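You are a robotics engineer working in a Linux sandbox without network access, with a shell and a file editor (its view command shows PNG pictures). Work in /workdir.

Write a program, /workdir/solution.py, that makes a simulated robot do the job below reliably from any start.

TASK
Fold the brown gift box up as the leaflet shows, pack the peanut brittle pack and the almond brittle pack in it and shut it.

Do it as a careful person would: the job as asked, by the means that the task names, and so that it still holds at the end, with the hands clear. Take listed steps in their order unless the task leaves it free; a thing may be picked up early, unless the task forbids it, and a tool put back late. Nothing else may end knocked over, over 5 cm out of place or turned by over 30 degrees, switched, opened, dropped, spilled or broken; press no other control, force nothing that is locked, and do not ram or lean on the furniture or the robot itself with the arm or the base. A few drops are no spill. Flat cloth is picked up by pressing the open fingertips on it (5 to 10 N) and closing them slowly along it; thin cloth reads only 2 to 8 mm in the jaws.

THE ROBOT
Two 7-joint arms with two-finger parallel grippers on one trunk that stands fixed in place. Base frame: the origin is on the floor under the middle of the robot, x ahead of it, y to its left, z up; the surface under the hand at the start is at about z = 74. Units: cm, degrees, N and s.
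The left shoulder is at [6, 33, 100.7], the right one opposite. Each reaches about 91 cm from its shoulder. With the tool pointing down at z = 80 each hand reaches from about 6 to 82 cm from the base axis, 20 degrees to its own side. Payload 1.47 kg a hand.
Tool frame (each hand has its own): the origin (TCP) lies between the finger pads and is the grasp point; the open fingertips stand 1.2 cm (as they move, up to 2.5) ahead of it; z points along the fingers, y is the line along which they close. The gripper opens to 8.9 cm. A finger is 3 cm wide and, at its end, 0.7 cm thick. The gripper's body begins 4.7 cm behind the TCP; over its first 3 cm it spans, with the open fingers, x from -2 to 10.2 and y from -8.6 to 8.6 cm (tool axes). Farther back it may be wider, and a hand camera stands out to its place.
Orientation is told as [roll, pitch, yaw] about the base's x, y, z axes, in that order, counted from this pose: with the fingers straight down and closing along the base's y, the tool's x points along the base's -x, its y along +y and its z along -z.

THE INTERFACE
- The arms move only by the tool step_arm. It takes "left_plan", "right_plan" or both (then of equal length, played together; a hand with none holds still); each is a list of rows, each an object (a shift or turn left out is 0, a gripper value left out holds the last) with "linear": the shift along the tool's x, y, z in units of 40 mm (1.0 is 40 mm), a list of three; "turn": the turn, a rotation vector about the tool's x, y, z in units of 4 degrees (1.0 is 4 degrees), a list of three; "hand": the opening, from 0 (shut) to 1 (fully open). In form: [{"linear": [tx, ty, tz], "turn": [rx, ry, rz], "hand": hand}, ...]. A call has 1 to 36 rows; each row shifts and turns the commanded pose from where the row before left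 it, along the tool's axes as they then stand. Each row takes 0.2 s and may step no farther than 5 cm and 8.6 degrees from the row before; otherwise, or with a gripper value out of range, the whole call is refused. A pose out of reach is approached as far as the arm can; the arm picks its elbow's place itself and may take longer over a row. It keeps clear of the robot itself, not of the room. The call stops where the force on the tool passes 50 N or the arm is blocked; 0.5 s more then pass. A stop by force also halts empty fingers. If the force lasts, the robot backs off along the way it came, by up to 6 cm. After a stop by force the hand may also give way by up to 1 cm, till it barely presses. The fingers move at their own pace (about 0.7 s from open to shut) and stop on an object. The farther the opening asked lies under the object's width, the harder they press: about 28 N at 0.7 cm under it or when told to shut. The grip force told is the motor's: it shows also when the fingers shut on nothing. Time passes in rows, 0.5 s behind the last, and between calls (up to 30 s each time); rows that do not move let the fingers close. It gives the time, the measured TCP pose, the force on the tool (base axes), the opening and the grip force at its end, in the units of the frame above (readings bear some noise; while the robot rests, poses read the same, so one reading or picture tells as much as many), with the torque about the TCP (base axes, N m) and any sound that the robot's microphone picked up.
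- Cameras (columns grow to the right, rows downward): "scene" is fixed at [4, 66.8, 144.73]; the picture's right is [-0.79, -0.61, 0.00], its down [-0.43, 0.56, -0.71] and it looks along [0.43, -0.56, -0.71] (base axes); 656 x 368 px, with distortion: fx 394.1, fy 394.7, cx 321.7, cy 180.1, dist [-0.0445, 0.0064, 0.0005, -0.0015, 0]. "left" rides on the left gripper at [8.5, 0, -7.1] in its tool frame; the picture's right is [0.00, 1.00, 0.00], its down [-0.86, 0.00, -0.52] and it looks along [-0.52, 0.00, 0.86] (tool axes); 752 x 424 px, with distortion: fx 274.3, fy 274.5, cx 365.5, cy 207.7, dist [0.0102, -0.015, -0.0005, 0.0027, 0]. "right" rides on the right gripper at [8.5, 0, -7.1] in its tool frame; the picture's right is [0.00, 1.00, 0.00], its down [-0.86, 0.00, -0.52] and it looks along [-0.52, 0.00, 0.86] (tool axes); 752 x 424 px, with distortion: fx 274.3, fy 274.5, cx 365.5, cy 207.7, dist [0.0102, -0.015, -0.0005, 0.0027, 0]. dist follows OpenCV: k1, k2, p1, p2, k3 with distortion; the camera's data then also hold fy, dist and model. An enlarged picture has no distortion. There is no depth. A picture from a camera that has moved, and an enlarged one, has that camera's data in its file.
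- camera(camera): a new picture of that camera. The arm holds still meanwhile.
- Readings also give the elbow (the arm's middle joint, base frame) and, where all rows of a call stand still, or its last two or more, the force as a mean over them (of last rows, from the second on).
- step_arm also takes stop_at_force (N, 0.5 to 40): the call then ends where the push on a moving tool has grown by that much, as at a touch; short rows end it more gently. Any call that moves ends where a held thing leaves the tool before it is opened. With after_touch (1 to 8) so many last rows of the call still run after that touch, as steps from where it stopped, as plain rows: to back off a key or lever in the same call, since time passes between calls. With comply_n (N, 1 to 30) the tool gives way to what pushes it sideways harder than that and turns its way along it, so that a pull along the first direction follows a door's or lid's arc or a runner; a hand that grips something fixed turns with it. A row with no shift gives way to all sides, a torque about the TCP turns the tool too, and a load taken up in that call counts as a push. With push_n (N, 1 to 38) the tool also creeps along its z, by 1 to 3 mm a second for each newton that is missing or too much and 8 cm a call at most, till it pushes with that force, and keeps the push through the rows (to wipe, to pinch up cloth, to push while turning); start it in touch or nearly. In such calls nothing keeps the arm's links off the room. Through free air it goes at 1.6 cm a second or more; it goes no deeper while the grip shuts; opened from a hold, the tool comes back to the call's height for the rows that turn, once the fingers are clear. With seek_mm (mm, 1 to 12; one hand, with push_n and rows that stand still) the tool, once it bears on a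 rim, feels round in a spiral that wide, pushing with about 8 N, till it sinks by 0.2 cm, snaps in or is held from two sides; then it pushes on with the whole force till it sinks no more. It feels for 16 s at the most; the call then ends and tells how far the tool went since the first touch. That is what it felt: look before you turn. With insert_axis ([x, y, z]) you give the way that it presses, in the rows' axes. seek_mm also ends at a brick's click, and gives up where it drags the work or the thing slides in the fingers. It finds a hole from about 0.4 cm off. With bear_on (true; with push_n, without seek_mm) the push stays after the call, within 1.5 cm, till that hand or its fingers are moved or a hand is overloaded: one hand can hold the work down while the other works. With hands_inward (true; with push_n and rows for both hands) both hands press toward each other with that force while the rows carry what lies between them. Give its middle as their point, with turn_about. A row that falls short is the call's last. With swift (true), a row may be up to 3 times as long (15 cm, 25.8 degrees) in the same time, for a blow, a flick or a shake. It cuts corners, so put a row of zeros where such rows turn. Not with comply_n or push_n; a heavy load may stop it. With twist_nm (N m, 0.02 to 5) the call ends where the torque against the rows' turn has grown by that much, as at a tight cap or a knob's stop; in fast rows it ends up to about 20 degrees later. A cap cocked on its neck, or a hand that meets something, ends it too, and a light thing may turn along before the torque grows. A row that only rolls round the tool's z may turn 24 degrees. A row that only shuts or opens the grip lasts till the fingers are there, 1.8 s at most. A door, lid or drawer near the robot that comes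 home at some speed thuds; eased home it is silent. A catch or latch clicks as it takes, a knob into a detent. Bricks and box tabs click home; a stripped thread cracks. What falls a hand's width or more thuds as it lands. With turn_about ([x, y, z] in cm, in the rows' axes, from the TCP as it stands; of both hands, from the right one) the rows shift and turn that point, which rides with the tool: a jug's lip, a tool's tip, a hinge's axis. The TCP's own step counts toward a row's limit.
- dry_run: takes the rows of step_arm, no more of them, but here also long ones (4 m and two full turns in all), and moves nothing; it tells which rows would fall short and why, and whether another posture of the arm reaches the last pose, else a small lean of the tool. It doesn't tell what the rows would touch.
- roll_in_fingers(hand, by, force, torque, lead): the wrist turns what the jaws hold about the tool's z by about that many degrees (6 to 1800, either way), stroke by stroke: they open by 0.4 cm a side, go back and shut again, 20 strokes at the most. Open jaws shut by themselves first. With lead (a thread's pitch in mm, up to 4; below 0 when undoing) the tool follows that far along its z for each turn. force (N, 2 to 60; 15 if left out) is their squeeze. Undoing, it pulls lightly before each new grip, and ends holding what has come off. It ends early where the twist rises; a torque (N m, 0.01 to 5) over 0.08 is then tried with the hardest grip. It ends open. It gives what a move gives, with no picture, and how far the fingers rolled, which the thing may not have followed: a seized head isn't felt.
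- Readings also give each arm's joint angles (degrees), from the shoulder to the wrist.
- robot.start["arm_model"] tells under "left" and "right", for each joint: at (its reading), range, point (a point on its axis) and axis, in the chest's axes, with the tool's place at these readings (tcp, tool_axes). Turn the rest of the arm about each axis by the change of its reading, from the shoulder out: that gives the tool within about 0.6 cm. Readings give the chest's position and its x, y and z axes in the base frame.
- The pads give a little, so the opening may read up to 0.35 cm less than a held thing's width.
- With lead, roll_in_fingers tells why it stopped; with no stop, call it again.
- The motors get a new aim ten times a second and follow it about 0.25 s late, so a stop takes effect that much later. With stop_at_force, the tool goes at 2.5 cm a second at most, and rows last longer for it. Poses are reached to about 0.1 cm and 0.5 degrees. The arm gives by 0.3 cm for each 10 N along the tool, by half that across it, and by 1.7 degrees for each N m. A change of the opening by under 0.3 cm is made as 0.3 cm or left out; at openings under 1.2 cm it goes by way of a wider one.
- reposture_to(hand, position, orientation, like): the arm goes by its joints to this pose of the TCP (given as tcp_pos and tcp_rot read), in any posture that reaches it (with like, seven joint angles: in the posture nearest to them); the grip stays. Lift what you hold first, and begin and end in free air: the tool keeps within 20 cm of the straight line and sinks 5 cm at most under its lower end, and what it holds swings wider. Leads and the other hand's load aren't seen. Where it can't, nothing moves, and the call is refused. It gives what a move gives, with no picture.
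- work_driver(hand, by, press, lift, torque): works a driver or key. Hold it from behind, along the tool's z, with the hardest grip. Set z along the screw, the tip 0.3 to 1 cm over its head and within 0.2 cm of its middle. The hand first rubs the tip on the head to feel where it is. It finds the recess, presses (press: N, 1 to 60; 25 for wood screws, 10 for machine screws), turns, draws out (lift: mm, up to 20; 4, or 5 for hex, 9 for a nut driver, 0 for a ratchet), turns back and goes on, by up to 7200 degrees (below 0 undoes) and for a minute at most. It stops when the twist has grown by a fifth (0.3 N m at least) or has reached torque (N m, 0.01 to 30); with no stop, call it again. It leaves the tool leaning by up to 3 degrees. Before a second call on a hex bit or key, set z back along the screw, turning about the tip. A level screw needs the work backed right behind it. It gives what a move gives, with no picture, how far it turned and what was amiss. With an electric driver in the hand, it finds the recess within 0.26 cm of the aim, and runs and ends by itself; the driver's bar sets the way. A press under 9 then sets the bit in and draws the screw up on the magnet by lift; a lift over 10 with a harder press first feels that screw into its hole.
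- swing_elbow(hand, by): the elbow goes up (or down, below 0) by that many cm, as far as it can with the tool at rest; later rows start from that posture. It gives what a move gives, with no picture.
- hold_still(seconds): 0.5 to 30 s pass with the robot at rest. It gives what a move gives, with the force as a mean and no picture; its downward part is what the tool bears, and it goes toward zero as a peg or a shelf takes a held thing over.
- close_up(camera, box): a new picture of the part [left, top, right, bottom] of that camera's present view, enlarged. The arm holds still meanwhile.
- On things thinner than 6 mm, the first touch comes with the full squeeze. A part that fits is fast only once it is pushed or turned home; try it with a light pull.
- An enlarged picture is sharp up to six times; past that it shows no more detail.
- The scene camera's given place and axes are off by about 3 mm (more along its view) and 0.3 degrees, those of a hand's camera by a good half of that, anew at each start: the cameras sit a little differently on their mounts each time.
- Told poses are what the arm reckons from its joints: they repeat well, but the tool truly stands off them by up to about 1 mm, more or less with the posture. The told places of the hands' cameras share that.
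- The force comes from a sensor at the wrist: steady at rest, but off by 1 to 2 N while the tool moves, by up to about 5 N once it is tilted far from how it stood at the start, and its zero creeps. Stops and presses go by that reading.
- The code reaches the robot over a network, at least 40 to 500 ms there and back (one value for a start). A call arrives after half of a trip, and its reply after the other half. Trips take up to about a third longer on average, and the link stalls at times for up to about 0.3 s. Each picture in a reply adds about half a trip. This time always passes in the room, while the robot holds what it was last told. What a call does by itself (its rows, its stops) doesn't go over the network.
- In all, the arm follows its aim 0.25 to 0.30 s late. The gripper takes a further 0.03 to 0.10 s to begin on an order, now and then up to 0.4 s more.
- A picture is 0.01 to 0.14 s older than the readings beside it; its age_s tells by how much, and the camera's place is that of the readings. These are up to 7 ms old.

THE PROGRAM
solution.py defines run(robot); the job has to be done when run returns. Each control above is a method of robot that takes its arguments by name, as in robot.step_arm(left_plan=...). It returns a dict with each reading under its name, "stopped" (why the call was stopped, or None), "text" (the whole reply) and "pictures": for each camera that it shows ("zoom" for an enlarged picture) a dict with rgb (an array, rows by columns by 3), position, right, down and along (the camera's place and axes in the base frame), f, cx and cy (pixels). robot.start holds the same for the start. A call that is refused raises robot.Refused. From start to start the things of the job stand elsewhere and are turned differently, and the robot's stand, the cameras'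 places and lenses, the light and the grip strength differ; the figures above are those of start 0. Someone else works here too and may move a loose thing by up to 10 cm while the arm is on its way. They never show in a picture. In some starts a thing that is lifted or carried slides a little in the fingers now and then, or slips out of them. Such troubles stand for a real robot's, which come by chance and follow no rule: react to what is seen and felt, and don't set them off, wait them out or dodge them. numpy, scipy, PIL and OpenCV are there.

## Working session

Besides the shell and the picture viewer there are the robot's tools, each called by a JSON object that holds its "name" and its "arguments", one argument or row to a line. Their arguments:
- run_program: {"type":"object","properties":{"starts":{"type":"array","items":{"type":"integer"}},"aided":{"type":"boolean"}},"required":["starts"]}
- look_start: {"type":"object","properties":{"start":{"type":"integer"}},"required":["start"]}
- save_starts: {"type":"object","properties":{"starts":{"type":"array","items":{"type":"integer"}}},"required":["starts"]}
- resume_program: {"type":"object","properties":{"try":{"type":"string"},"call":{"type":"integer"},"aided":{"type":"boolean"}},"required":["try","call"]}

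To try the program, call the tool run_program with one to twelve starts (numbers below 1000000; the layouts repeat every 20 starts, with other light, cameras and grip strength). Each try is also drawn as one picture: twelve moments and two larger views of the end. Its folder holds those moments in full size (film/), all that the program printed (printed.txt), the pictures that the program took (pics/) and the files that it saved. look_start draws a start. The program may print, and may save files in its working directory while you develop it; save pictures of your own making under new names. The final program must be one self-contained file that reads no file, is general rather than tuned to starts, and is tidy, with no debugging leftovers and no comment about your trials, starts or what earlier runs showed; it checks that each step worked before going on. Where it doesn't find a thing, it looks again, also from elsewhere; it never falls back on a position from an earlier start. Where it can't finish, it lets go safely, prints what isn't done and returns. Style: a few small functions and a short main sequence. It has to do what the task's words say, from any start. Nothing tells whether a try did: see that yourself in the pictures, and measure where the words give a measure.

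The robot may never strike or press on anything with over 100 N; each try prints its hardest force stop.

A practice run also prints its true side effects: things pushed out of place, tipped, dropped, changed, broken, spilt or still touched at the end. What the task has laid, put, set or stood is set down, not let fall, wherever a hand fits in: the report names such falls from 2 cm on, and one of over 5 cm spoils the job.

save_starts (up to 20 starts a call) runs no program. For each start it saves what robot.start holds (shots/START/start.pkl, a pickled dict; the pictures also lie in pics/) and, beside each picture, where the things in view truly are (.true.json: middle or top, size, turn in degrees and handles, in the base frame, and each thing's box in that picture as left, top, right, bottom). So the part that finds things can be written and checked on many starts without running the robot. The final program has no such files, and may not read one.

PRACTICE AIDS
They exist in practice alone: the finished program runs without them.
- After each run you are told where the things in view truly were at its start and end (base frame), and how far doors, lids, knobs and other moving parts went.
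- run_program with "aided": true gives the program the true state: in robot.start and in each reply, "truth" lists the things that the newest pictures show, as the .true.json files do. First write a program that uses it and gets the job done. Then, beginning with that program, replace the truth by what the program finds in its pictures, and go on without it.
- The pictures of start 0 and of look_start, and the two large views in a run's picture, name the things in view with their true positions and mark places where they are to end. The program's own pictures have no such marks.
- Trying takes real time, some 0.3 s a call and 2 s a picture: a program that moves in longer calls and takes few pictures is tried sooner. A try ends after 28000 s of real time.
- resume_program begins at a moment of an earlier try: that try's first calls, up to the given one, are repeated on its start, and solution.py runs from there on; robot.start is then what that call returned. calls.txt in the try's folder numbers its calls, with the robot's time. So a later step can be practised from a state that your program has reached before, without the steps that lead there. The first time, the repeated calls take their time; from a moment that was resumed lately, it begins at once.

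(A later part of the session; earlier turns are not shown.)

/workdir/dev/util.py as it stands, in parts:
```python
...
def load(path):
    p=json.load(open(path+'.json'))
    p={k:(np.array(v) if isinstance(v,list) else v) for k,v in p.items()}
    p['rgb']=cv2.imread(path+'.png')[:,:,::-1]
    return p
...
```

```bash
cd /workdir; ls; ls dev; cat dev/core.py
```

```text
dev
pics
runs
shots
solution.py
start0
a.jpg
a.png
b.jpg
b.py
base.py
core.py
dbg.py
e1.py
e2.py
e3.py
fitc.py
fold.py
fold_061.py
m4.py
m_left0.jpg
m_left1.jpg
m_right0.jpg
m_right1.jpg
m_scene0.jpg
m_scene1.jpg
mont.py
p.sh
rect.py
rect_raw.png
top.py
truth.py
util.py
import re

import numpy as np
import cv2
from scipy.spatial.transform import Rotation

DOWN = np.diag([-1.0, 1.0, -1.0])
FULL = 8.87
TABLE = 74.0
U, V, UP = np.eye(3)


class Trouble(Exception):
    """A step could not be done."""


def vec(*values):
    return np.array(values, float)


def turn(axis, degrees):
    return Rotation.from_euler(axis, degrees, degrees=True).as_matrix()


def tool(yaw, roll=0.0, pitch=0.0):
    """Fingers down, turned by yaw, then the hand leant toward -y (roll) and +x (pitch)."""
    return turn('y', pitch) @ turn('x', roll) @ turn('z', yaw) @ DOWN


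def tip_reach(width):
    """How far the fingertips stand ahead of the TCP at this opening."""
    return np.sqrt(30.25 - (width / 2 - 0.89) ** 2) - 2.98


class Frame:
    """A place and heading on the table."""

    def __init__(self, x, y, yaw):
        self.origin, self.yaw, self.axes = vec(x, y, TABLE), yaw, turn('z', yaw)

    def point(self, p):
        return self.origin + np.asarray(p, float) @ self.axes.T

    def local(self, p):
        return (np.asarray(p, float) - self.origin) @ self.axes

    def pose(self, tip, axes, width, pad=(0, 0, 0)):
        """The TCP pose that puts the fingertips' middle, or the edge of the pad facing `pad`, at tip."""
        across = axes[:, 1] * np.sign(axes[:, 1] @ pad) * width / 2
        return self.point(np.asarray(tip, float) + across - axes[:, 2] * tip_reach(width)), self.axes @ axes


class Hand:
    """One arm, with the pose that it was last told."""

    def __init__(self, robot, side):
        self.robot, self.side, self.reply, self.other = robot, side, robot.start, None
        self.aim = self.measured()
        self.zero = vec(0, 0, 0)
        self.model = arm_model(robot)[side]

    def read(self, name):
        return np.array(self.reply[f'{self.side}_{name}'], float)

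    def measured(self):
        return self.read('tcp_pos'), Rotation.from_euler('xyz', self.read('tcp_rot'), degrees=True).as_matrix() @ DOWN

    def route(self, poses, step, swing):
        """The poses, filled in so that each is one row from the one before."""
        route, (p, axes) = [], self.aim
        for goal, goal_axes in poses:
            twist = Rotation.from_matrix(axes.T @ goal_axes).as_rotvec()
            n = int(max(np.linalg.norm(goal - p) / step, np.degrees(np.linalg.norm(twist)) / swing) - 1e-6) + 1
            route += [(p + (goal - p) * i / n, axes @ Rotation.from_rotvec(twist * i / n).as_matrix())
                      for i in range(1, n + 1)]
            p, axes = goal, goal_axes
        return route

    def move(self, *poses, step=3.5, swing=7.0, width=None, settle=0, carrying=False, **options):
        """Go through the poses; tell whether the last was reached. Losing a touched thing stops only a carry."""
        route = self.route(poses, step, swing)
        route += [route[-1] if route else self.aim] * settle
        while route:
            part = route[:36]
            rows = [{'linear': ((q - p) @ axes / 4).tolist(),
                     'turn': (Rotation.from_matrix(axes.T @ after).as_rotvec(degrees=True) / 4).tolist()}
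                    for (p, axes), (q, after) in zip([self.aim] + part, part)]
            if width is not None:
                rows = [dict(row, hand=min(width / FULL, 1.0)) for row in rows]
            self.reply = self.robot.step_arm(**{self.side + '_plan': rows}, **options)
            log(self)
            why = self.reply['stopped'] or ''
            if not why and 'out of reach' not in self.reply['text']:
                self.aim, route = part[-1], route[36:]
                continue
            self.aim = self.measured()
            self.other.resume(self.reply)
            if carrying or 'left the tool' not in why:
                return False
            route = self.route(route[max(int(re.search(r'row (\d+)', why)[1]) - 2, 0):], step, swing)
        return True

    def resume(self, reply):
        """A stop of the other arm slackens this one too: take up the old pose again."""
        self.reply, before = reply, self.aim
        self.aim = self.measured()
        if np.linalg.norm(before[0] - self.aim[0]) > 0.3:
            self.move(before, step=1)

    def shift(self, *by, **options):
        return self.move((self.aim[0] + by, self.aim[1]), **options)

    def grip(self, width):
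        self.move(width=width, settle=4)
        return float(self.read('grip_width'))

    def tare(self):
        self.move(settle=3)
        self.zero = self.read('ft_force')

    def wait(self, seconds):
        self.reply = self.robot.hold_still(seconds=seconds)
        log(self)

    def give(self):
        """How far the tool yields for each newton, as a matrix: a little in each joint and a little all round."""
        model, spin, offset, lines = self.model, np.eye(3), np.zeros(3), []
        for axis, point, by in zip(model['axis'], model['point'], self.read('joint angles') - model['at']):
            axis, point = spin @ axis, spin @ point + offset
            lines.append((axis, point))
            step = Rotation.from_rotvec(axis * by, degrees=True).as_matrix()
            spin, offset = step @ spin, step @ (offset - point) + point
        levers = np.array([np.cross(axis, spin @ model['tcp'] + offset - point) for axis, point in lines])
        return 12e-6 * levers.T @ levers + 0.018 * np.eye(3)

    def push(self):
        """The force that the tool puts on what it touches."""
        return self.zero - self.read('ft_force')

    def touch(self, way, most, force=2.0, step=0.12):
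        """Creep along way, by at most that far, until the tool meets something."""
        for _ in np.arange(0, most, step):
            if self.push() @ way > force:
                return True
            self.shift(*(way * step), settle=2)
        return self.push() @ way > force

    def bear(self, force, rounds=3):
        """Make the tool, which is in touch, push with this force without sliding; less where the arm would bend too far."""
        for _ in range(rounds):
            bent = self.aim[0] - self.measured()[0] + self.give() @ (force - self.push())
            goal = force * min(1, 3.2 / np.linalg.norm(bent))
            if np.linalg.norm(goal - self.push()) > 0.8 + 0.05 * np.linalg.norm(goal):
                self.shift(*(self.give() @ (goal - self.push())), step=0.4, settle=2)
        return np.linalg.norm(goal - self.push()) < 2.5 + 0.15 * np.linalg.norm(goal)

    def swing_to(self, pose, yaw):
        """Go by the joints, elbow up, to a pose in free air; yaw tells how the wrist is to be wound."""
        p, axes = pose
        sign = 1 if self.side == 'left' else -1
        bearing = np.degrees(np.arctan2(33 - sign * p[1], p[0] - 6))
        like = [bearing, 15, 0, 110, 0, 80, np.clip(bearing - 180 + sign * yaw, -170, 170)]
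        rpy = Rotation.from_matrix(axes @ DOWN).as_euler('xyz', degrees=True)
        self.reply = self.robot.reposture_to(hand=self.side, position=p.tolist(), orientation=rpy.tolist(),
                                             like=[float(q) for q in like])
        log(self)
        self.aim = self.measured()
        self.move(pose)
```

```bash
cd /workdir; cat dev/fold.py; cat dev/dbg.py; cat dev/b.py; cat dev/util.py; cat dev/e3.py
```

```text
CARD = 0.3
JAW = 4.4


def pin(hand, box, at, axes, force=30, low=None):
    """Press the spread fingertips on the box floor."""
    low = low or CARD + abs(axes[2, 0]) * 1.5
    hand.move(box.pose((*at, low + 7), axes, 6), width=6)
    hand.move(box.pose((*at, low + 0.6), axes, 6))
    hand.tare()
    hand.move(box.pose((*at, low), axes, 6), step=0.4, settle=1)
    if not (hand.touch(-UP, 0.8) and hand.bear(-force * UP)):
        raise Trouble('the box could not be held down')


def unpin(hand):
    hand.bear(-8 * UP, rounds=1)
    hand.shift(*(hand.give() @ UP * 16), step=0.5)
    hand.move((hand.aim[0] - 9 * hand.aim[1][:, 2], hand.aim[1]))


def arc(hinge, start, toward, radii, angles):
    """Points round a crease."""
    return [hinge + r * (start * np.cos(a) + toward * np.sin(a)) for r, a in np.broadcast(radii, np.radians(angles))]


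def leaning(axes, toward, degrees):
    return Rotation.from_rotvec(np.cross(UP, toward) * degrees, degrees=True).as_matrix() @ axes


def prise(hand, holder, box, hinge, out, length, axes, force, angle=34):
    """Bend a flat flap up a little, by the friction of a finger pad on its edge; tell whether it came along."""
    edge, way = hinge + out * length, box.axes @ -out
    at = lambda gap, height: box.pose(edge + gap * out + height * UP, axes, FULL, -out)
    holder.bear(-36 * UP - way * force / 2); show(holder,'brace')
    hand.move(at(0.6, 7), width=FULL)
    hand.move(at(0.6, 0.6))
    hand.tare()
    hand.move(at(0.6, 0.05), step=0.4, settle=1)
    hand.touch(-UP, 0.8, force=1.5, step=0.1); show(hand,'table')
    level = hand.measured()[0][2]
    hand.shift(*(way * 0.65), step=0.3, settle=1)
    hand.touch(way, 1.2, force=5, step=0.2); show(hand,'edge')
    hand.bear(way * force - 2.5 * UP); show(hand,'bear')
    print('   edge off', box.local(hand.measured()[0]) - box.local(at(0, 0)[0]), 'level', hand.measured()[0][2] - level)
    angles, give = np.linspace(4, angle, 9), hand.give()
    start = hand.aim[0] - give @ (way * force - 1.5 * UP)
    pushes = np.add(arc(0, -out, -UP, force, angles), arc(0, UP, -out, 16 / length, angles))
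    hand.move(*[(start + box.axes @ (p - edge) + give @ box.axes @ push, hand.aim[1])
                for p, push in zip(arc(hinge, out, UP, length, angles), pushes)], step=1.5); show(hand,'flick')
    held = hand.push() @ way > force / 2
    hand.move(at(0.9, 0.55 * length), step=1.5); show(hand,'off')
    return held


def raise_flap(hand, holder, box, hinge, out, length, yaw, angle, hold, force, near=(0, 0, 0)):
    """Fold a flat flap up to this angle and let it spring back; it is prised `near` closer to the holding hand."""
    axes = leaning(tool(yaw), out, 3.3)
    at = lambda radii, angles: [box.pose(p, axes, JAW, -out) for p in arc(hinge + 0.25 * UP, out, UP, length + np.array(radii), angles)]
    if not any(prise(hand, holder, box, hinge + near, out, length, axes, force * more) for more in (1, 1.1, 1.25)):
        raise Trouble('a flap could not be lifted')
    hand.move(*at([1.5], 25), width=JAW, settle=2)
    hand.move(*at([0.8, 0], 0))
    hand.move(*at([-0.45, -0.6, -0.75, -0.95, -1.15, -1.35], [4, 10, 18, 29, 45, 60]), step=length / 6); show(hand,'under')
    hand.move(*at(-1.35, np.linspace(75, angle, 5)))
    hand.wait(hold); show(hand,'held')
    hand.move(*at([-1.2, -1.2, -1, 0], np.linspace(angle, 45, 5)[1:]))
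    hand.shift(0, 0, 6); show(hand,'back')


def wrap(hand, frame, hinge, start, toward, axes, radius, gap, hold, lead, width=5.8):
    """Push a flap round its crease with one finger, then squeeze it against its panel, which the other one backs."""
    corner = start * 1.5 * abs(start @ axes[:, 0])
    tips = [hinge + lead] + [p + corner - n * CARD / 2 - toward * 0.7 * (n @ toward > 0.2) for p, n in zip(
        arc(hinge, start, toward, radius, range(0, 121, 15)), arc(0, toward, -start, 1, range(0, 121, 15)))]
    path = [frame.pose(tip, axes, width, -toward) for tip in tips]
    away = lambda pose: (pose[0] - 6 * pose[1][:, 2], pose[1])
    hand.move(away(path[0]), width=width)
    hand.move(path[0])
    hand.move(*path[1:], step=0.9); show(hand,'round')
    hand.move(frame.pose(hinge - start * 3 - toward * CARD / 2, axes, gap, toward), width=gap, step=0.8, settle=1); show(hand,'squeeze')
    hand.wait(hold); show(hand,'held')
    hand.move(path[-1], width=width, settle=1)
    hand.move(away(hand.aim), settle=1); show(hand,'rest')


def fold_ear(hand, box, su, sv, axes, gap, hold):
    wrap(hand, box, vec(su * 8.75, sv * 7.33, 2.0), sv * V, -su * U, axes, 3.9, gap, hold, vec(su * 4, sv * 5.4, 0))


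def nudge(hand, box, su, v, yaw):
    """Push a side upright once more."""
    at = lambda u, z: box.pose((su * u, v, z), tool(yaw), JAW, -su * U)
    hand.move(at(10.3, 8), width=JAW)
    hand.move(at(10.3, 3), at(8.55, 3), settle=2)
    hand.move(at(10.3, 3), at(10.3, 8), step=1); show(hand,'nudged')


def raise_front(hand, holder, box):
    """Lift the front wall, with its top and the inner wall still in line, against the ears."""
    at = lambda x, z, lean: box.pose((0, -7.65 - x, z), leaning(tool(180), -V, lean), JAW, V)
    prise(hand, holder, box, vec(0, -12.5, 0), -V, 4.45, leaning(tool(180), -V, 3.3), 14, 48)
    hand.move(at(10.5, 2.5, 10), width=JAW, settle=1)
    hand.move(at(10, 0.35, 10))
    rise = [(6.3 * np.cos(np.radians(a)), 6.3 * np.sin(np.radians(a)), 40 - a / 4) for a in (30, 40, 55, 70, 85, 95)]
    hand.move(*[at(*p) for p in [(9.1, 0.4, 10), (8.2, 1.2, 20), (7.1, 1.8, 30), (5.9, 2.2, 35)] + rise], step=0.7); show(hand,'raised')
    hand.wait(1)
    hand.move(at(3, 6, 15), at(6, 5, 15), at(6, 11, 10)); show(hand,'front')


def roll_front(hand, box):
    """With shut jaws: tip the inner wall over, press the wall's top level, and swing the tabs into their slots."""
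    at = lambda x, z: box.pose((0, -6.15 - x, z), tool(90), 0)
    hand.move(at(10.5, 12), width=0)
    hand.move(at(10.5, 6.5))
    hand.tare()
    hand.move(at(6, 7.5), at(2.5, 8.3), at(0.8, 7.6), at(0.2, 6.4), at(0.4, 5.5), at(0.6, 5), step=0.6); show(hand,'tipped')
    for force in (18, 30):
        hand.bear(box.axes @ V * 1.5 - force * UP, rounds=2); show(hand,'level')
    for p in [(0.2, 3.8), (-1.6, 4.0), (-3.4, 3.9), (-3.5, 2.6), (-3.0, 1.5), (-2.3, 1.0), (-1.7, 1.3), (-1.2, 1.7), (-0.7, 2.0), (-0.3, 2.1), (-0.3, 1.5)]:
        hand.move(at(*p), step=0.6); show(hand,'%.1f,%.1f'%p)
    hand.move(at(-2.5, 1.8), at(-2.5, 9)); show(hand,'off')


def lock_front(hand, box):
    """Hold the front wall up with one finger, turn the inner wall down with the other, and squeeze the tabs home."""
    def go(x, z, lean, width, **options):
        hand.move(box.pose((0, -7.65 - x, z), leaning(tool(180), -V, lean), width, V), width=width, **options); show(hand,'%.1f,%.1f,%.0f,%.1f'%(x,z,lean,width))
    go(5, 10, 20, 7)
    go(4.5, 3, 35, 7)
    hand.tare()
    go(2.3, 3.3, 35, 7, step=1)
    go(0.2, 3.7, 35, 7, step=0.7)
    go(0.2, 3.7, 35, 4.4, settle=2)
    for z, lean, width in [(3.7, 15, 4.1), (3.4, 0, 4.1), (2.3, 0, 3.6), (1.3, 0, 3.1), (0.6, 0, 2.6), (0.6, 0, 2.0), (0.6, 0, 1.4), (0.6, 0, 0.5)]:
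        go(0.2, z, lean, width, step=0.4, swing=4, settle=1)
    print(hand.reply['text'][:600])
    hand.grip(3.5); show(hand,'open')
    hand.shift(0, 0, 9); show(hand,'up')


def slide_tray(hand, box, goal):
    """Take the front wall between the fingers and draw the box over the table."""
    at = lambda frame, z, width: frame.pose((0, -7.27, z), tool(180), width)
    hand.move(at(box, 8, 1), width=4)
    hand.move(at(box, 2, 1))
    hand.grip(0.8); show(hand,'pinch')
    hand.move(at(goal, 2, 1), step=0.8, swing=2, settle=1); show(hand,'slid')
    hand.grip(3)
    hand.move(at(goal, 9, 1))
    return goal


def heel(box, v, z, lean):
    """The pose of shut jaws that lean back over the lid, with the fingertips' front edge at (v, z)."""
    axes = tool(270, -lean)
    return box.pose(vec(0, v, z) + 1.5 * axes[:, 0], axes, 0)


def on_lid(wall, lid, reach):
    """The (v, z) of the lid's outer face this far from its crease, with the back wall and the lid folded so far."""
    a, b = np.radians([wall, wall + lid])
    return vec(7.65 + 4.55 * np.cos(a) + reach * np.cos(b) + 0.15 * np.sin(b),
               0.15 + 4.55 * np.sin(a) + reach * np.sin(b) - 0.15 * np.cos(b))


def lift_lid(hand, box, length):
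    """Bend the lid up off the table a little, by the friction of the shut jaws on its far edge."""
    far = 12.2 + length
    hand.move(heel(box, far + 4, 8, -1), width=0)
    hand.move(heel(box, far + 4, 0.5, -1))
    hand.tare()
    hand.touch(-UP, 1.2, force=1.5, step=0.15); show(hand,'table')
    hand.shift(*(box.axes @ vec(0, -3.6, 0.04)), step=0.7, settle=2); show(hand,'near')
    hand.touch(box.axes @ -V, 2, force=5.5, step=0.15); show(hand,'edge')
    slack = box.local(hand.aim[0] - heel(box, far, 0, -1)[0] + box.origin)[1:]
    print('slack', slack)
    for bend in range(10, 41, 10):
        hand.move(heel(box, *(on_lid(0, bend, length) + slack * (1, 1 + bend / 20)), -1), step=0.7); show(hand,'bend%d'%bend)
    hand.move(heel(box, far + 4, 10, 5), step=1); show(hand,'off')


def raise_lid(hand, box, length):
    """Get behind the lid's raised edge and push it up, sliding outward so that the back wall is what bends."""
    far = 12.2 + length
    hand.move(heel(box, far + 4, 8, 25), width=0)
    hand.move(heel(box, far + 3, 1.5, 25), heel(box, far - 1.5, 1.5, 25), heel(box, far - 4, 2, 35), step=1, swing=4); show(hand,'under')
    angles = np.arange(18, 119, 20)
    for a, p in zip(angles, arc(7.65 * V, V, UP, length + 0.6 + angles / 70, angles)):
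        hand.move(heel(box, *p[1:], 35), step=1); show(hand,'polar%d'%a)
    hand.wait(3); show(hand,'held')
    hand.move(heel(box, 8, 18, 35), heel(box, 18, 17, 35), heel(box, 27, 14, 35), step=1.5); show(hand,'away')


def shut_lid(hand, guide, box):
    """One hand folds the lid down while the other, from holding the front wall, steers the tuck in behind it."""
    def push(*keys):
        hand.move(*[heel(box, *on_lid(wall, lid, reach), lean) for wall, lid, reach, lean in keys], step=0.6, swing=3); show(hand,str(keys[-1]))
    upright = lambda v, z: box.pose((0, v - 1.5, z), tool(90), 6)
    hand.move(heel(box, 26, 5.5, 45), heel(box, 15, 5.5, 45), step=1.5); show(hand,'low')
    push((55, 20, 3.3, 42), (75, 25, 3.6, 32), (88, 28, 3.8, 25))
    push((91, 38, 4, 20), (91, 48, 4.3, 20), (91, 58, 4.6, 20))
    push((91, 69, 5, 15))
    snap(hand.robot, at=box.point((0,0,5)), size=22)
    guide.bear(-5 * UP, rounds=1)
    guide.move(box.pose((0, -10, 5.5), tool(90, 25), 6), upright(-10, 6.8), step=0.8, swing=4); show(guide,'stand')
    guide.tare()
    for v, z in [(-9,6.7),(-8.2,6.3),(-7.4,5.7),(-6.45,5.1)]:
        guide.move(upright(v, z), step=0.5); show(guide,'in')
    guide.touch(-UP, 0.8); guide.bear(-8 * UP, rounds=1); show(guide,'hold')
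    push((91, 75, 5.1, 10))
    push((91, 80, 5.2, 6))
    snap(hand.robot, at=box.point((0,0,5)), size=22)
    guide.move(upright(-6.6, 5.1), upright(-8, 5.3), step=0.5); show(guide,'back')
    push((91, 86, 5.3, 3))
    push((91, 92, 5.3, 0))

import pickle
np.set_printoptions(precision=2, suppress=True, linewidth=200)
LAST = {}
HIDE = {'LBE','RBE','LFE','RFE'}
NCALL = [0]
DATA = []
def log(h):
    r = h.reply; LAST['r'] = r; NCALL[0] += 1
    if r.get('truth'): LAST['t'] = r['truth']
    extra = [l for l in r['text'].split('\n') if any(k in l for k in ('reach','sound','click','heard','left the','slid'))]
    if (r['stopped'] and 'stop_at' not in str(r['stopped'])) or extra: print('   !!', r['time_s'], h.side, str(r['stopped'])[:70], [e[:150] for e in extra if not e.startswith('stopped')])
def rec(h):
    DATA.append(dict(side=h.side, aim=h.aim, meas=h.measured(), F=h.read('ft_force')-h.zero, T=h.read('wrist_torque'), q=h.read('joint angles')))
def dump(robot):
    pickle.dump((DATA, robot.start.get('arm_model')), open('data.pkl','wb'))
def truth():
    t = LAST['r'].get('truth') or LAST.get('t') or []
    if isinstance(t, dict): t = t['things']
    return {x['name'].replace('brown gift box','').strip() or 'box': x for x in t}
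def true_frame():
    T = truth(); c = np.array(T['box']['centre'][:2]); yaw = T['box']['yaw']
    if 'lid' in T and abs(T['lid']['now'])<40 and 'front wall' in T:
        d = np.array(T['lid']['pivot'][:2]) - T['front wall']['pivot'][:2]
        yaw = (yaw + ((np.degrees(np.arctan2(d[1], d[0]))-90-yaw+180)%360-180)*0.6)
    return Frame(c[0], c[1], yaw)
def show(h, tag=''):
    T = truth(); ab = lambda n: ''.join(w[0] for w in n.split()).upper(); b = T.get('box', {})
    print(f"{tag} t={h.reply['time_s']}", h.side[0], 'F', *(h.read('ft_force')-h.zero).round(0).astype(int), 'w', h.read('grip_width').round(1), f'g{clearance(h):.0f}', '|', *b.get('centre',[]), b.get('yaw'), b.get('tilt') or '',
          ' '.join(f"{ab(n)}={t['now']:.0f}" for n,t in sorted(T.items()) if 'now' in t and abs(t['now'])>0.5 and not (ab(n) in HIDE and abs(t['now']-(100 if 'wing' in n else 90))<4)))
def snap(robot, cam='scene', at=None, size=25):
    if at is None: LAST['r'] = robot.camera(camera=cam); return
    if 'p' not in SCENE: SCENE['p'] = robot.start['pictures'].get('scene') or robot.camera(camera='scene')['pictures']['scene']
    p = SCENE['p']
    d = np.array(at)-p['position']; z = d@p['along']; c = p['cx']+p['f']*(d@p['right'])/z; r = p['cy']+p['f']*(d@p['down'])/z; s = size*p['f']/z
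    robot.close_up(camera='scene', box=[int(max(0,c-s)),int(max(0,r-s*.56)),int(min(655,c+s)),int(min(367,r+s*.56))])
SCENE = {}
def arm_model(robot): return robot.start.get('arm_model') or {'left': {'at': [39.52, -15.84, -14.57, 119.68, -4.05, 75.72, -153.41], 'range': [[-175.0, 175.0], [-116.0, 118.0], [-175.0, 175.0], [-3.0, 181.0], [-175.0, 175.0], [-95.0, 178.0], [-175.0, 175.0]], 'point': [[6.0, 33.0, 0.0], [6.0, 33.0, 0.0], [-0.17, 38.09, 28.19], [4.44, 36.0, 29.57], [36.1, 20.84, 28.61], [36.1, 20.84, 28.61], [42.9, 17.45, 18.91]], 'axis': [[0.0, 0.0, -1.0], [0.6364, 0.7714, 0.0], [0.2106, -0.1737, -0.962], [0.4292, 0.9006, -0.0687], [-0.8674, 0.4322, 0.2467], [0.4459, 0.8951, -0.0002], [0.0002, 0.0001, 1.0]], 'slides': [False, False, False, False, False, False, False], 'tcp': [42.9, 17.45, 3.93], 'tool_axes': [[-1.0, -0.0019, 0.0002], [-0.0019, 1.0, -0.0001], [-0.0002, -0.0001, -1.0]]}, 'right': {'at': [80.71, -29.89, -48.45, 123.31, -22.39, 78.45, -138.96], 'range': [[-175.0, 175.0], [-116.0, 118.0], [-175.0, 175.0], [-3.0, 181.0], [-175.0, 175.0], [-95.0, 178.0], [-175.0, 175.0]], 'point': [[6.0, -33.0, 0.0], [6.0, -33.0, 0.0], [3.64, -47.41, 25.4], [8.01, -45.06, 27.14], [36.34, -24.31, 27.31], [36.34, -24.31, 27.31], [42.07, -19.32, 17.61]], 'axis': [[0.0, 0.0, 1.0], [-0.9869, 0.1615, 0.0], [-0.0805, -0.4917, 0.867], [-0.5497, 0.7475, 0.3729], [0.7391, 0.6433, -0.2], [-0.6566, 0.7543, -0.0003], [0.0004, 0.0, -1.0]], 'slides': [False, False, False, False, False, False, False], 'tcp': [42.08, -19.32, 2.63], 'tool_axes': [[-1.0, -0.0001, -0.0004], [-0.0001, 1.0, 0.0], [0.0004, 0.0, -1.0]]}}

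def capsules(reply, side, model):
    spin, off, A, P = np.eye(3), np.zeros(3), [], []
    for axis, point, by in zip(model['axis'], model['point'], np.array(reply[side+'_joint angles'])-model['at']):
        A.append(spin@axis); P.append(spin@point+off); st = Rotation.from_rotvec(A[-1]*by, degrees=True).as_matrix()
        spin, off = st@spin, st@(off-P[-1])+P[-1]
    tcp = spin@model['tcp']+off; ax = Rotation.from_euler('xyz', reply[side+'_tcp_rot'], degrees=True).as_matrix()@DOWN
    x,y,z = ax.T; w = 2.2+reply[side+'_grip_width']/2
    return [(P[1],P[3],5.5),(P[3],P[5],4.5),(P[5]-6*A[5],P[5]+6*A[5],4.2),(P[5],P[6]-9*z,4.3),(P[6]-10*z,tcp-9*z,4.2),(tcp-7*z-w*y,tcp-7*z+w*y,2),(tcp+8.5*x-8*z,tcp+3*x-12*z,2),
            (tcp+1*z+(w-2)*y,tcp-5*z+(w-1)*y,1.3),(tcp+1*z-(w-2)*y,tcp-5*z-(w-1)*y,1.3)]
def clearance(h):
    M = arm_model(h.robot); t = np.linspace(0,1,12)[:,None]
    a, b = [capsules(h.reply, s, M[s]) for s in ('left','right')]
    return min(np.linalg.norm((p+(q-p)*t)[:,None]-(u+(v-u)*t)[None],axis=2).min()-r-s for p,q,r in a for u,v,s in b)
def hands(robot):
    L, R = Hand(robot,'left'), Hand(robot,'right'); LAST['r']=robot.start; L.other, R.other = R, L
    return L, R
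STATES = {}
class Spy:
    def __init__(self, robot): self._r = robot; self._t = robot.start['time_s']; self._h = []
    def note(self): STATES[round(self._t,1)] = [(h.aim[0].tolist(), h.aim[1].tolist(), h.zero.tolist()) for h in self._h]
    def __getattr__(self, name):
        f = getattr(self._r, name)
        if name in ('start','Refused'): return f
        def call(*a, **k):
            self.note(); r = f(*a, **k); self._t = r.get('time_s', self._t); return r
        return call
def mark(robot, tag=''): print('MARK', tag, robot._t)
def run(robot):
    robot = Spy(robot); L, R = robot._h = hands(robot)
    for h, s in zip((L, R), STATE or []): h.aim = (np.array(s[0]), np.array(s[1])); h.zero = np.array(s[2])
    try: test(robot, L, R)
    finally: robot.note(); pickle.dump(STATES, open('aims.pkl','wb'))
"""b.py exp [run time]: build solution.py; with run and time, embed the hands' aims of that moment."""
import sys, pickle, glob, os
state = None
if len(sys.argv) > 2:
    d = glob.glob(f'/workdir/runs/{sys.argv[2]}*')[0]; t = float(sys.argv[3])
    calls = [l.split() for l in open(d+'/calls.txt') if l[0].isdigit()]
    c = [c for c in calls if abs(float(c[1])-t) < 0.06]
    print('resume', os.path.relpath(d,'/workdir'), 'call', c[-1][0])
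    for e in sorted(glob.glob('/workdir/runs/*/aims.pkl')):
        if os.path.dirname(e) == d:
            S = pickle.load(open(e,'rb')); k = min(S, key=lambda k: abs(k-t)); state = S[k] if abs(k-t) < 0.11 else None
    print('state', state is not None)
src = ''.join(open(f'/workdir/dev/{n}.py').read() for n in ('core','dbg','fold',*(['see'] if os.path.exists('/workdir/dev/see.py') else []),sys.argv[1]))
open('/workdir/solution.py','w').write(src + f'\nSTATE = {state!r}\n')
import json, cv2, numpy as np
def load(path):
    p=json.load(open(path+'.json'))
    p={k:(np.array(v) if isinstance(v,list) else v) for k,v in p.items()}
    p['rgb']=cv2.imread(path+'.png')[:,:,::-1]
    return p
def project(pic,P):
    d=np.asarray(P,float)-pic['position']
    z=d@pic['along']; x=d@pic['right']/z; y=d@pic['down']/z
    if 'dist' in pic and pic['dist'] is not None:
        k1,k2,p1,p2,k3=pic['dist']; r2=x*x+y*y; k=1+r2*(k1+r2*(k2+r2*k3))
        x,y=x*k+2*p1*x*y+p2*(r2+2*x*x), y*k+p1*(r2+2*y*y)+2*p2*x*y
    return np.stack([pic['cx']+pic['f']*x, pic['cy']+pic.get('fy',pic['f'])*y],-1)
def view_pose(x, y, height, yaw):
    """The pose from which the hand's camera looks straight down on (x, y)."""
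    axes = turn('z', yaw) @ tool(0, 0, 31)
    return vec(x, y, TABLE + height) - axes @ vec(8.5, 0, -7.1), axes
def test(robot, L, R):
    out = {}
    R.swing_to(view_pose(46, -25, 36, 180), -180)
    L.swing_to(view_pose(50, 15, 42, 180), 180)
    r = robot.camera(camera='right'); out['R'] = r['pictures']['right']; out['tR'] = r['truth']
    r = robot.camera(camera='left'); out['L'] = r['pictures']['left']; out['tL'] = r['truth']
    L.swing_to(view_pose(46, 15, 42, 0), 0)
    r = robot.camera(camera='left'); out['L0'] = r['pictures']['left']; out['tL0'] = r['truth']
    print(L.read('joint angles'), R.read('joint angles'), list(out['L']))
    pickle.dump(out, open('views.pkl','wb'))
```

```bash
cd /workdir; cat > dev/v1.py <<'E'
import pickle, cv2, numpy as np, sys, glob
key=sys.argv[1]
ims=[]
for s in [0,1,2,3,5,6,7,8,9,10,11,12]:
    v=pickle.load(open(f'runs/062_start{s}/views.pkl','rb'))
    im=np.ascontiguousarray(v[key]['rgb'][:,:,::-1]); im=cv2.resize(im,None,fx=2/3,fy=2/3,interpolation=cv2.INTER_AREA)
    cv2.putText(im,str(s),(5,20),0,0.7,(0,0,255),2); ims.append(im)
cv2.imwrite(sys.argv[2],np.vstack([np.hstack(ims[i:i+3]) for i in range(0,12,3)]))
print(v['t'+key] if len(sys.argv)>3 else '')
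E
python3 dev/v1.py L dev/a.jpg; python3 dev/v1.py R dev/b.jpg x
```

```text
[{'name': 'brown gift box', 'centre': [51.1, 19.7, 74.1], 'size': [17.3, 15.3, 0.3], 'yaw': -54.0, 'tilt': 0, 'foot_top_z': [74.0, 74.3]}, {'name': 'peanut brittle pack', 'centre': [49.3, -14.0, 75.7], 'size': [5.2, 10.8, 1.8], 'yaw': -115.0, 'tilt': 0, 'foot_top_z': [74.8, 76.6]}, {'name': 'brown gift box inside', 'top': [51.2, 19.8, 74.3], 'size': [14.6, 11.6], 'yaw': -54.0}, {'name': 'almond brittle pack', 'centre': [45.3, -22.6, 75.7], 'size': [5.2, 10.8, 1.8], 'yaw': -115.0, 'tilt': 0, 'foot_top_z': [74.8, 76.6]}, {'name': 'brittle board', 'centre': [47.3, -18.3, 74.4], 'size': [20.0, 16.0, 0.8], 'yaw': -115.0, 'tilt': 0, 'foot_top_z': [74.0, 74.8]}, {'name': 'brown gift box front wall', 'centre': [43.1, 13.8, 74.1], 'moves': 'turns', 'axis': [-0.59, 0.81, 0.0], 'pivot': [44.9, 15.1, 74.1], 'now': -0.0, 'shut_open': [90.0, 0.0]}, {'name': 'brown gift box wall top', 'centre': [41.0, 12.3, 74.1], 'moves': 'turns', 'axis': [-0.59, 0.81, 0.0], 'pivot': [41.3, 12.5, 74.1], 'now': -0.0, 'shut_open': [90.0, 0.0]}, {'name': 'brown gift box inner wall', 'centre': [38.9, 10.7, 74.1], 'handles': [[37.8, 9.9, 74.1]], 'moves': 'turns', 'axis': [-0.59, 0.81, 0.0], 'pivot': [40.7, 12.1, 74.1], 'now': 0.0, 'shut_open': [90.0, 0.0]}, {'name': 'brown gift box right front ear', 'centre': [49.3, 4.8, 74.1], 'handles': [[47.3, 3.9, 74.1]], 'moves': 'turns', 'axis': [-0.59, 0.81, 0.0], 'pivot': [51.7, 6.5, 74.1], 'now': -0.0, 'shut_open': [90.0, 0.0]}, {'name': 'brown gift box right side', 'centre': [57.5, 10.8, 74.1], 'moves': 'turns', 'axis': [-0.81, -0.59, 0.0], 'pivot': [56.2, 12.7, 74.1], 'now': 0.0, 'shut_open': [90.0, 0.0]}, {'name': 'brown gift box left front ear', 'centre': [36.4, 22.4, 74.1], 'handles':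 [[35.2, 20.4, 74.1]], 'moves': 'turns', 'axis': [-0.59, 0.81, 0.0], 'pivot': [38.7, 24.2, 74.1], 'now': -0.0, 'shut_open': [90.0, 0.0]}, {'name': 'brown gift box left side', 'centre': [44.6, 28.5, 74.1], 'moves': 'turns', 'axis': [0.81, 0.59, 0.0], 'pivot': [46.0, 26.6, 74.1], 'now': 0.0, 'shut_open': [90.0, 0.0]}, {'name': 'brown gift box back wall', 'centre': [59.1, 25.5, 74.1], 'moves': 'turns', 'axis': [0.59, -0.81, 0.0], 'pivot': [57.2, 24.2, 74.1], 'now': -0.0, 'shut_open': [90.0, 0.0]}, {'name': 'brown gift box right back ear', 'centre': [65.5, 16.7, 74.1], 'handles': [[66.8, 18.2, 74.1]], 'moves': 'turns', 'axis': [0.59, -0.81, 0.0], 'pivot': [63.5, 15.1, 74.1], 'now': 0.0, 'shut_open': [90.0, 0.0]}, {'name': 'brown gift box left back ear', 'centre': [52.6, 34.3, 74.1], 'handles': [[54.7, 34.7, 74.1]], 'moves': 'turns', 'axis': [0.59, -0.81, 0.0], 'pivot': [50.5, 32.8, 74.1], 'now': 0.0, 'shut_open': [90.0, 0.0]}, {'name': 'brown gift box lid', 'centre': [66.7, 31.1, 74.1], 'moves': 'turns', 'axis': [0.59, -0.81, 0.0], 'pivot': [60.9, 26.8, 74.1], 'now': 0.0, 'shut_open': [90.0, 0.0]}]
```

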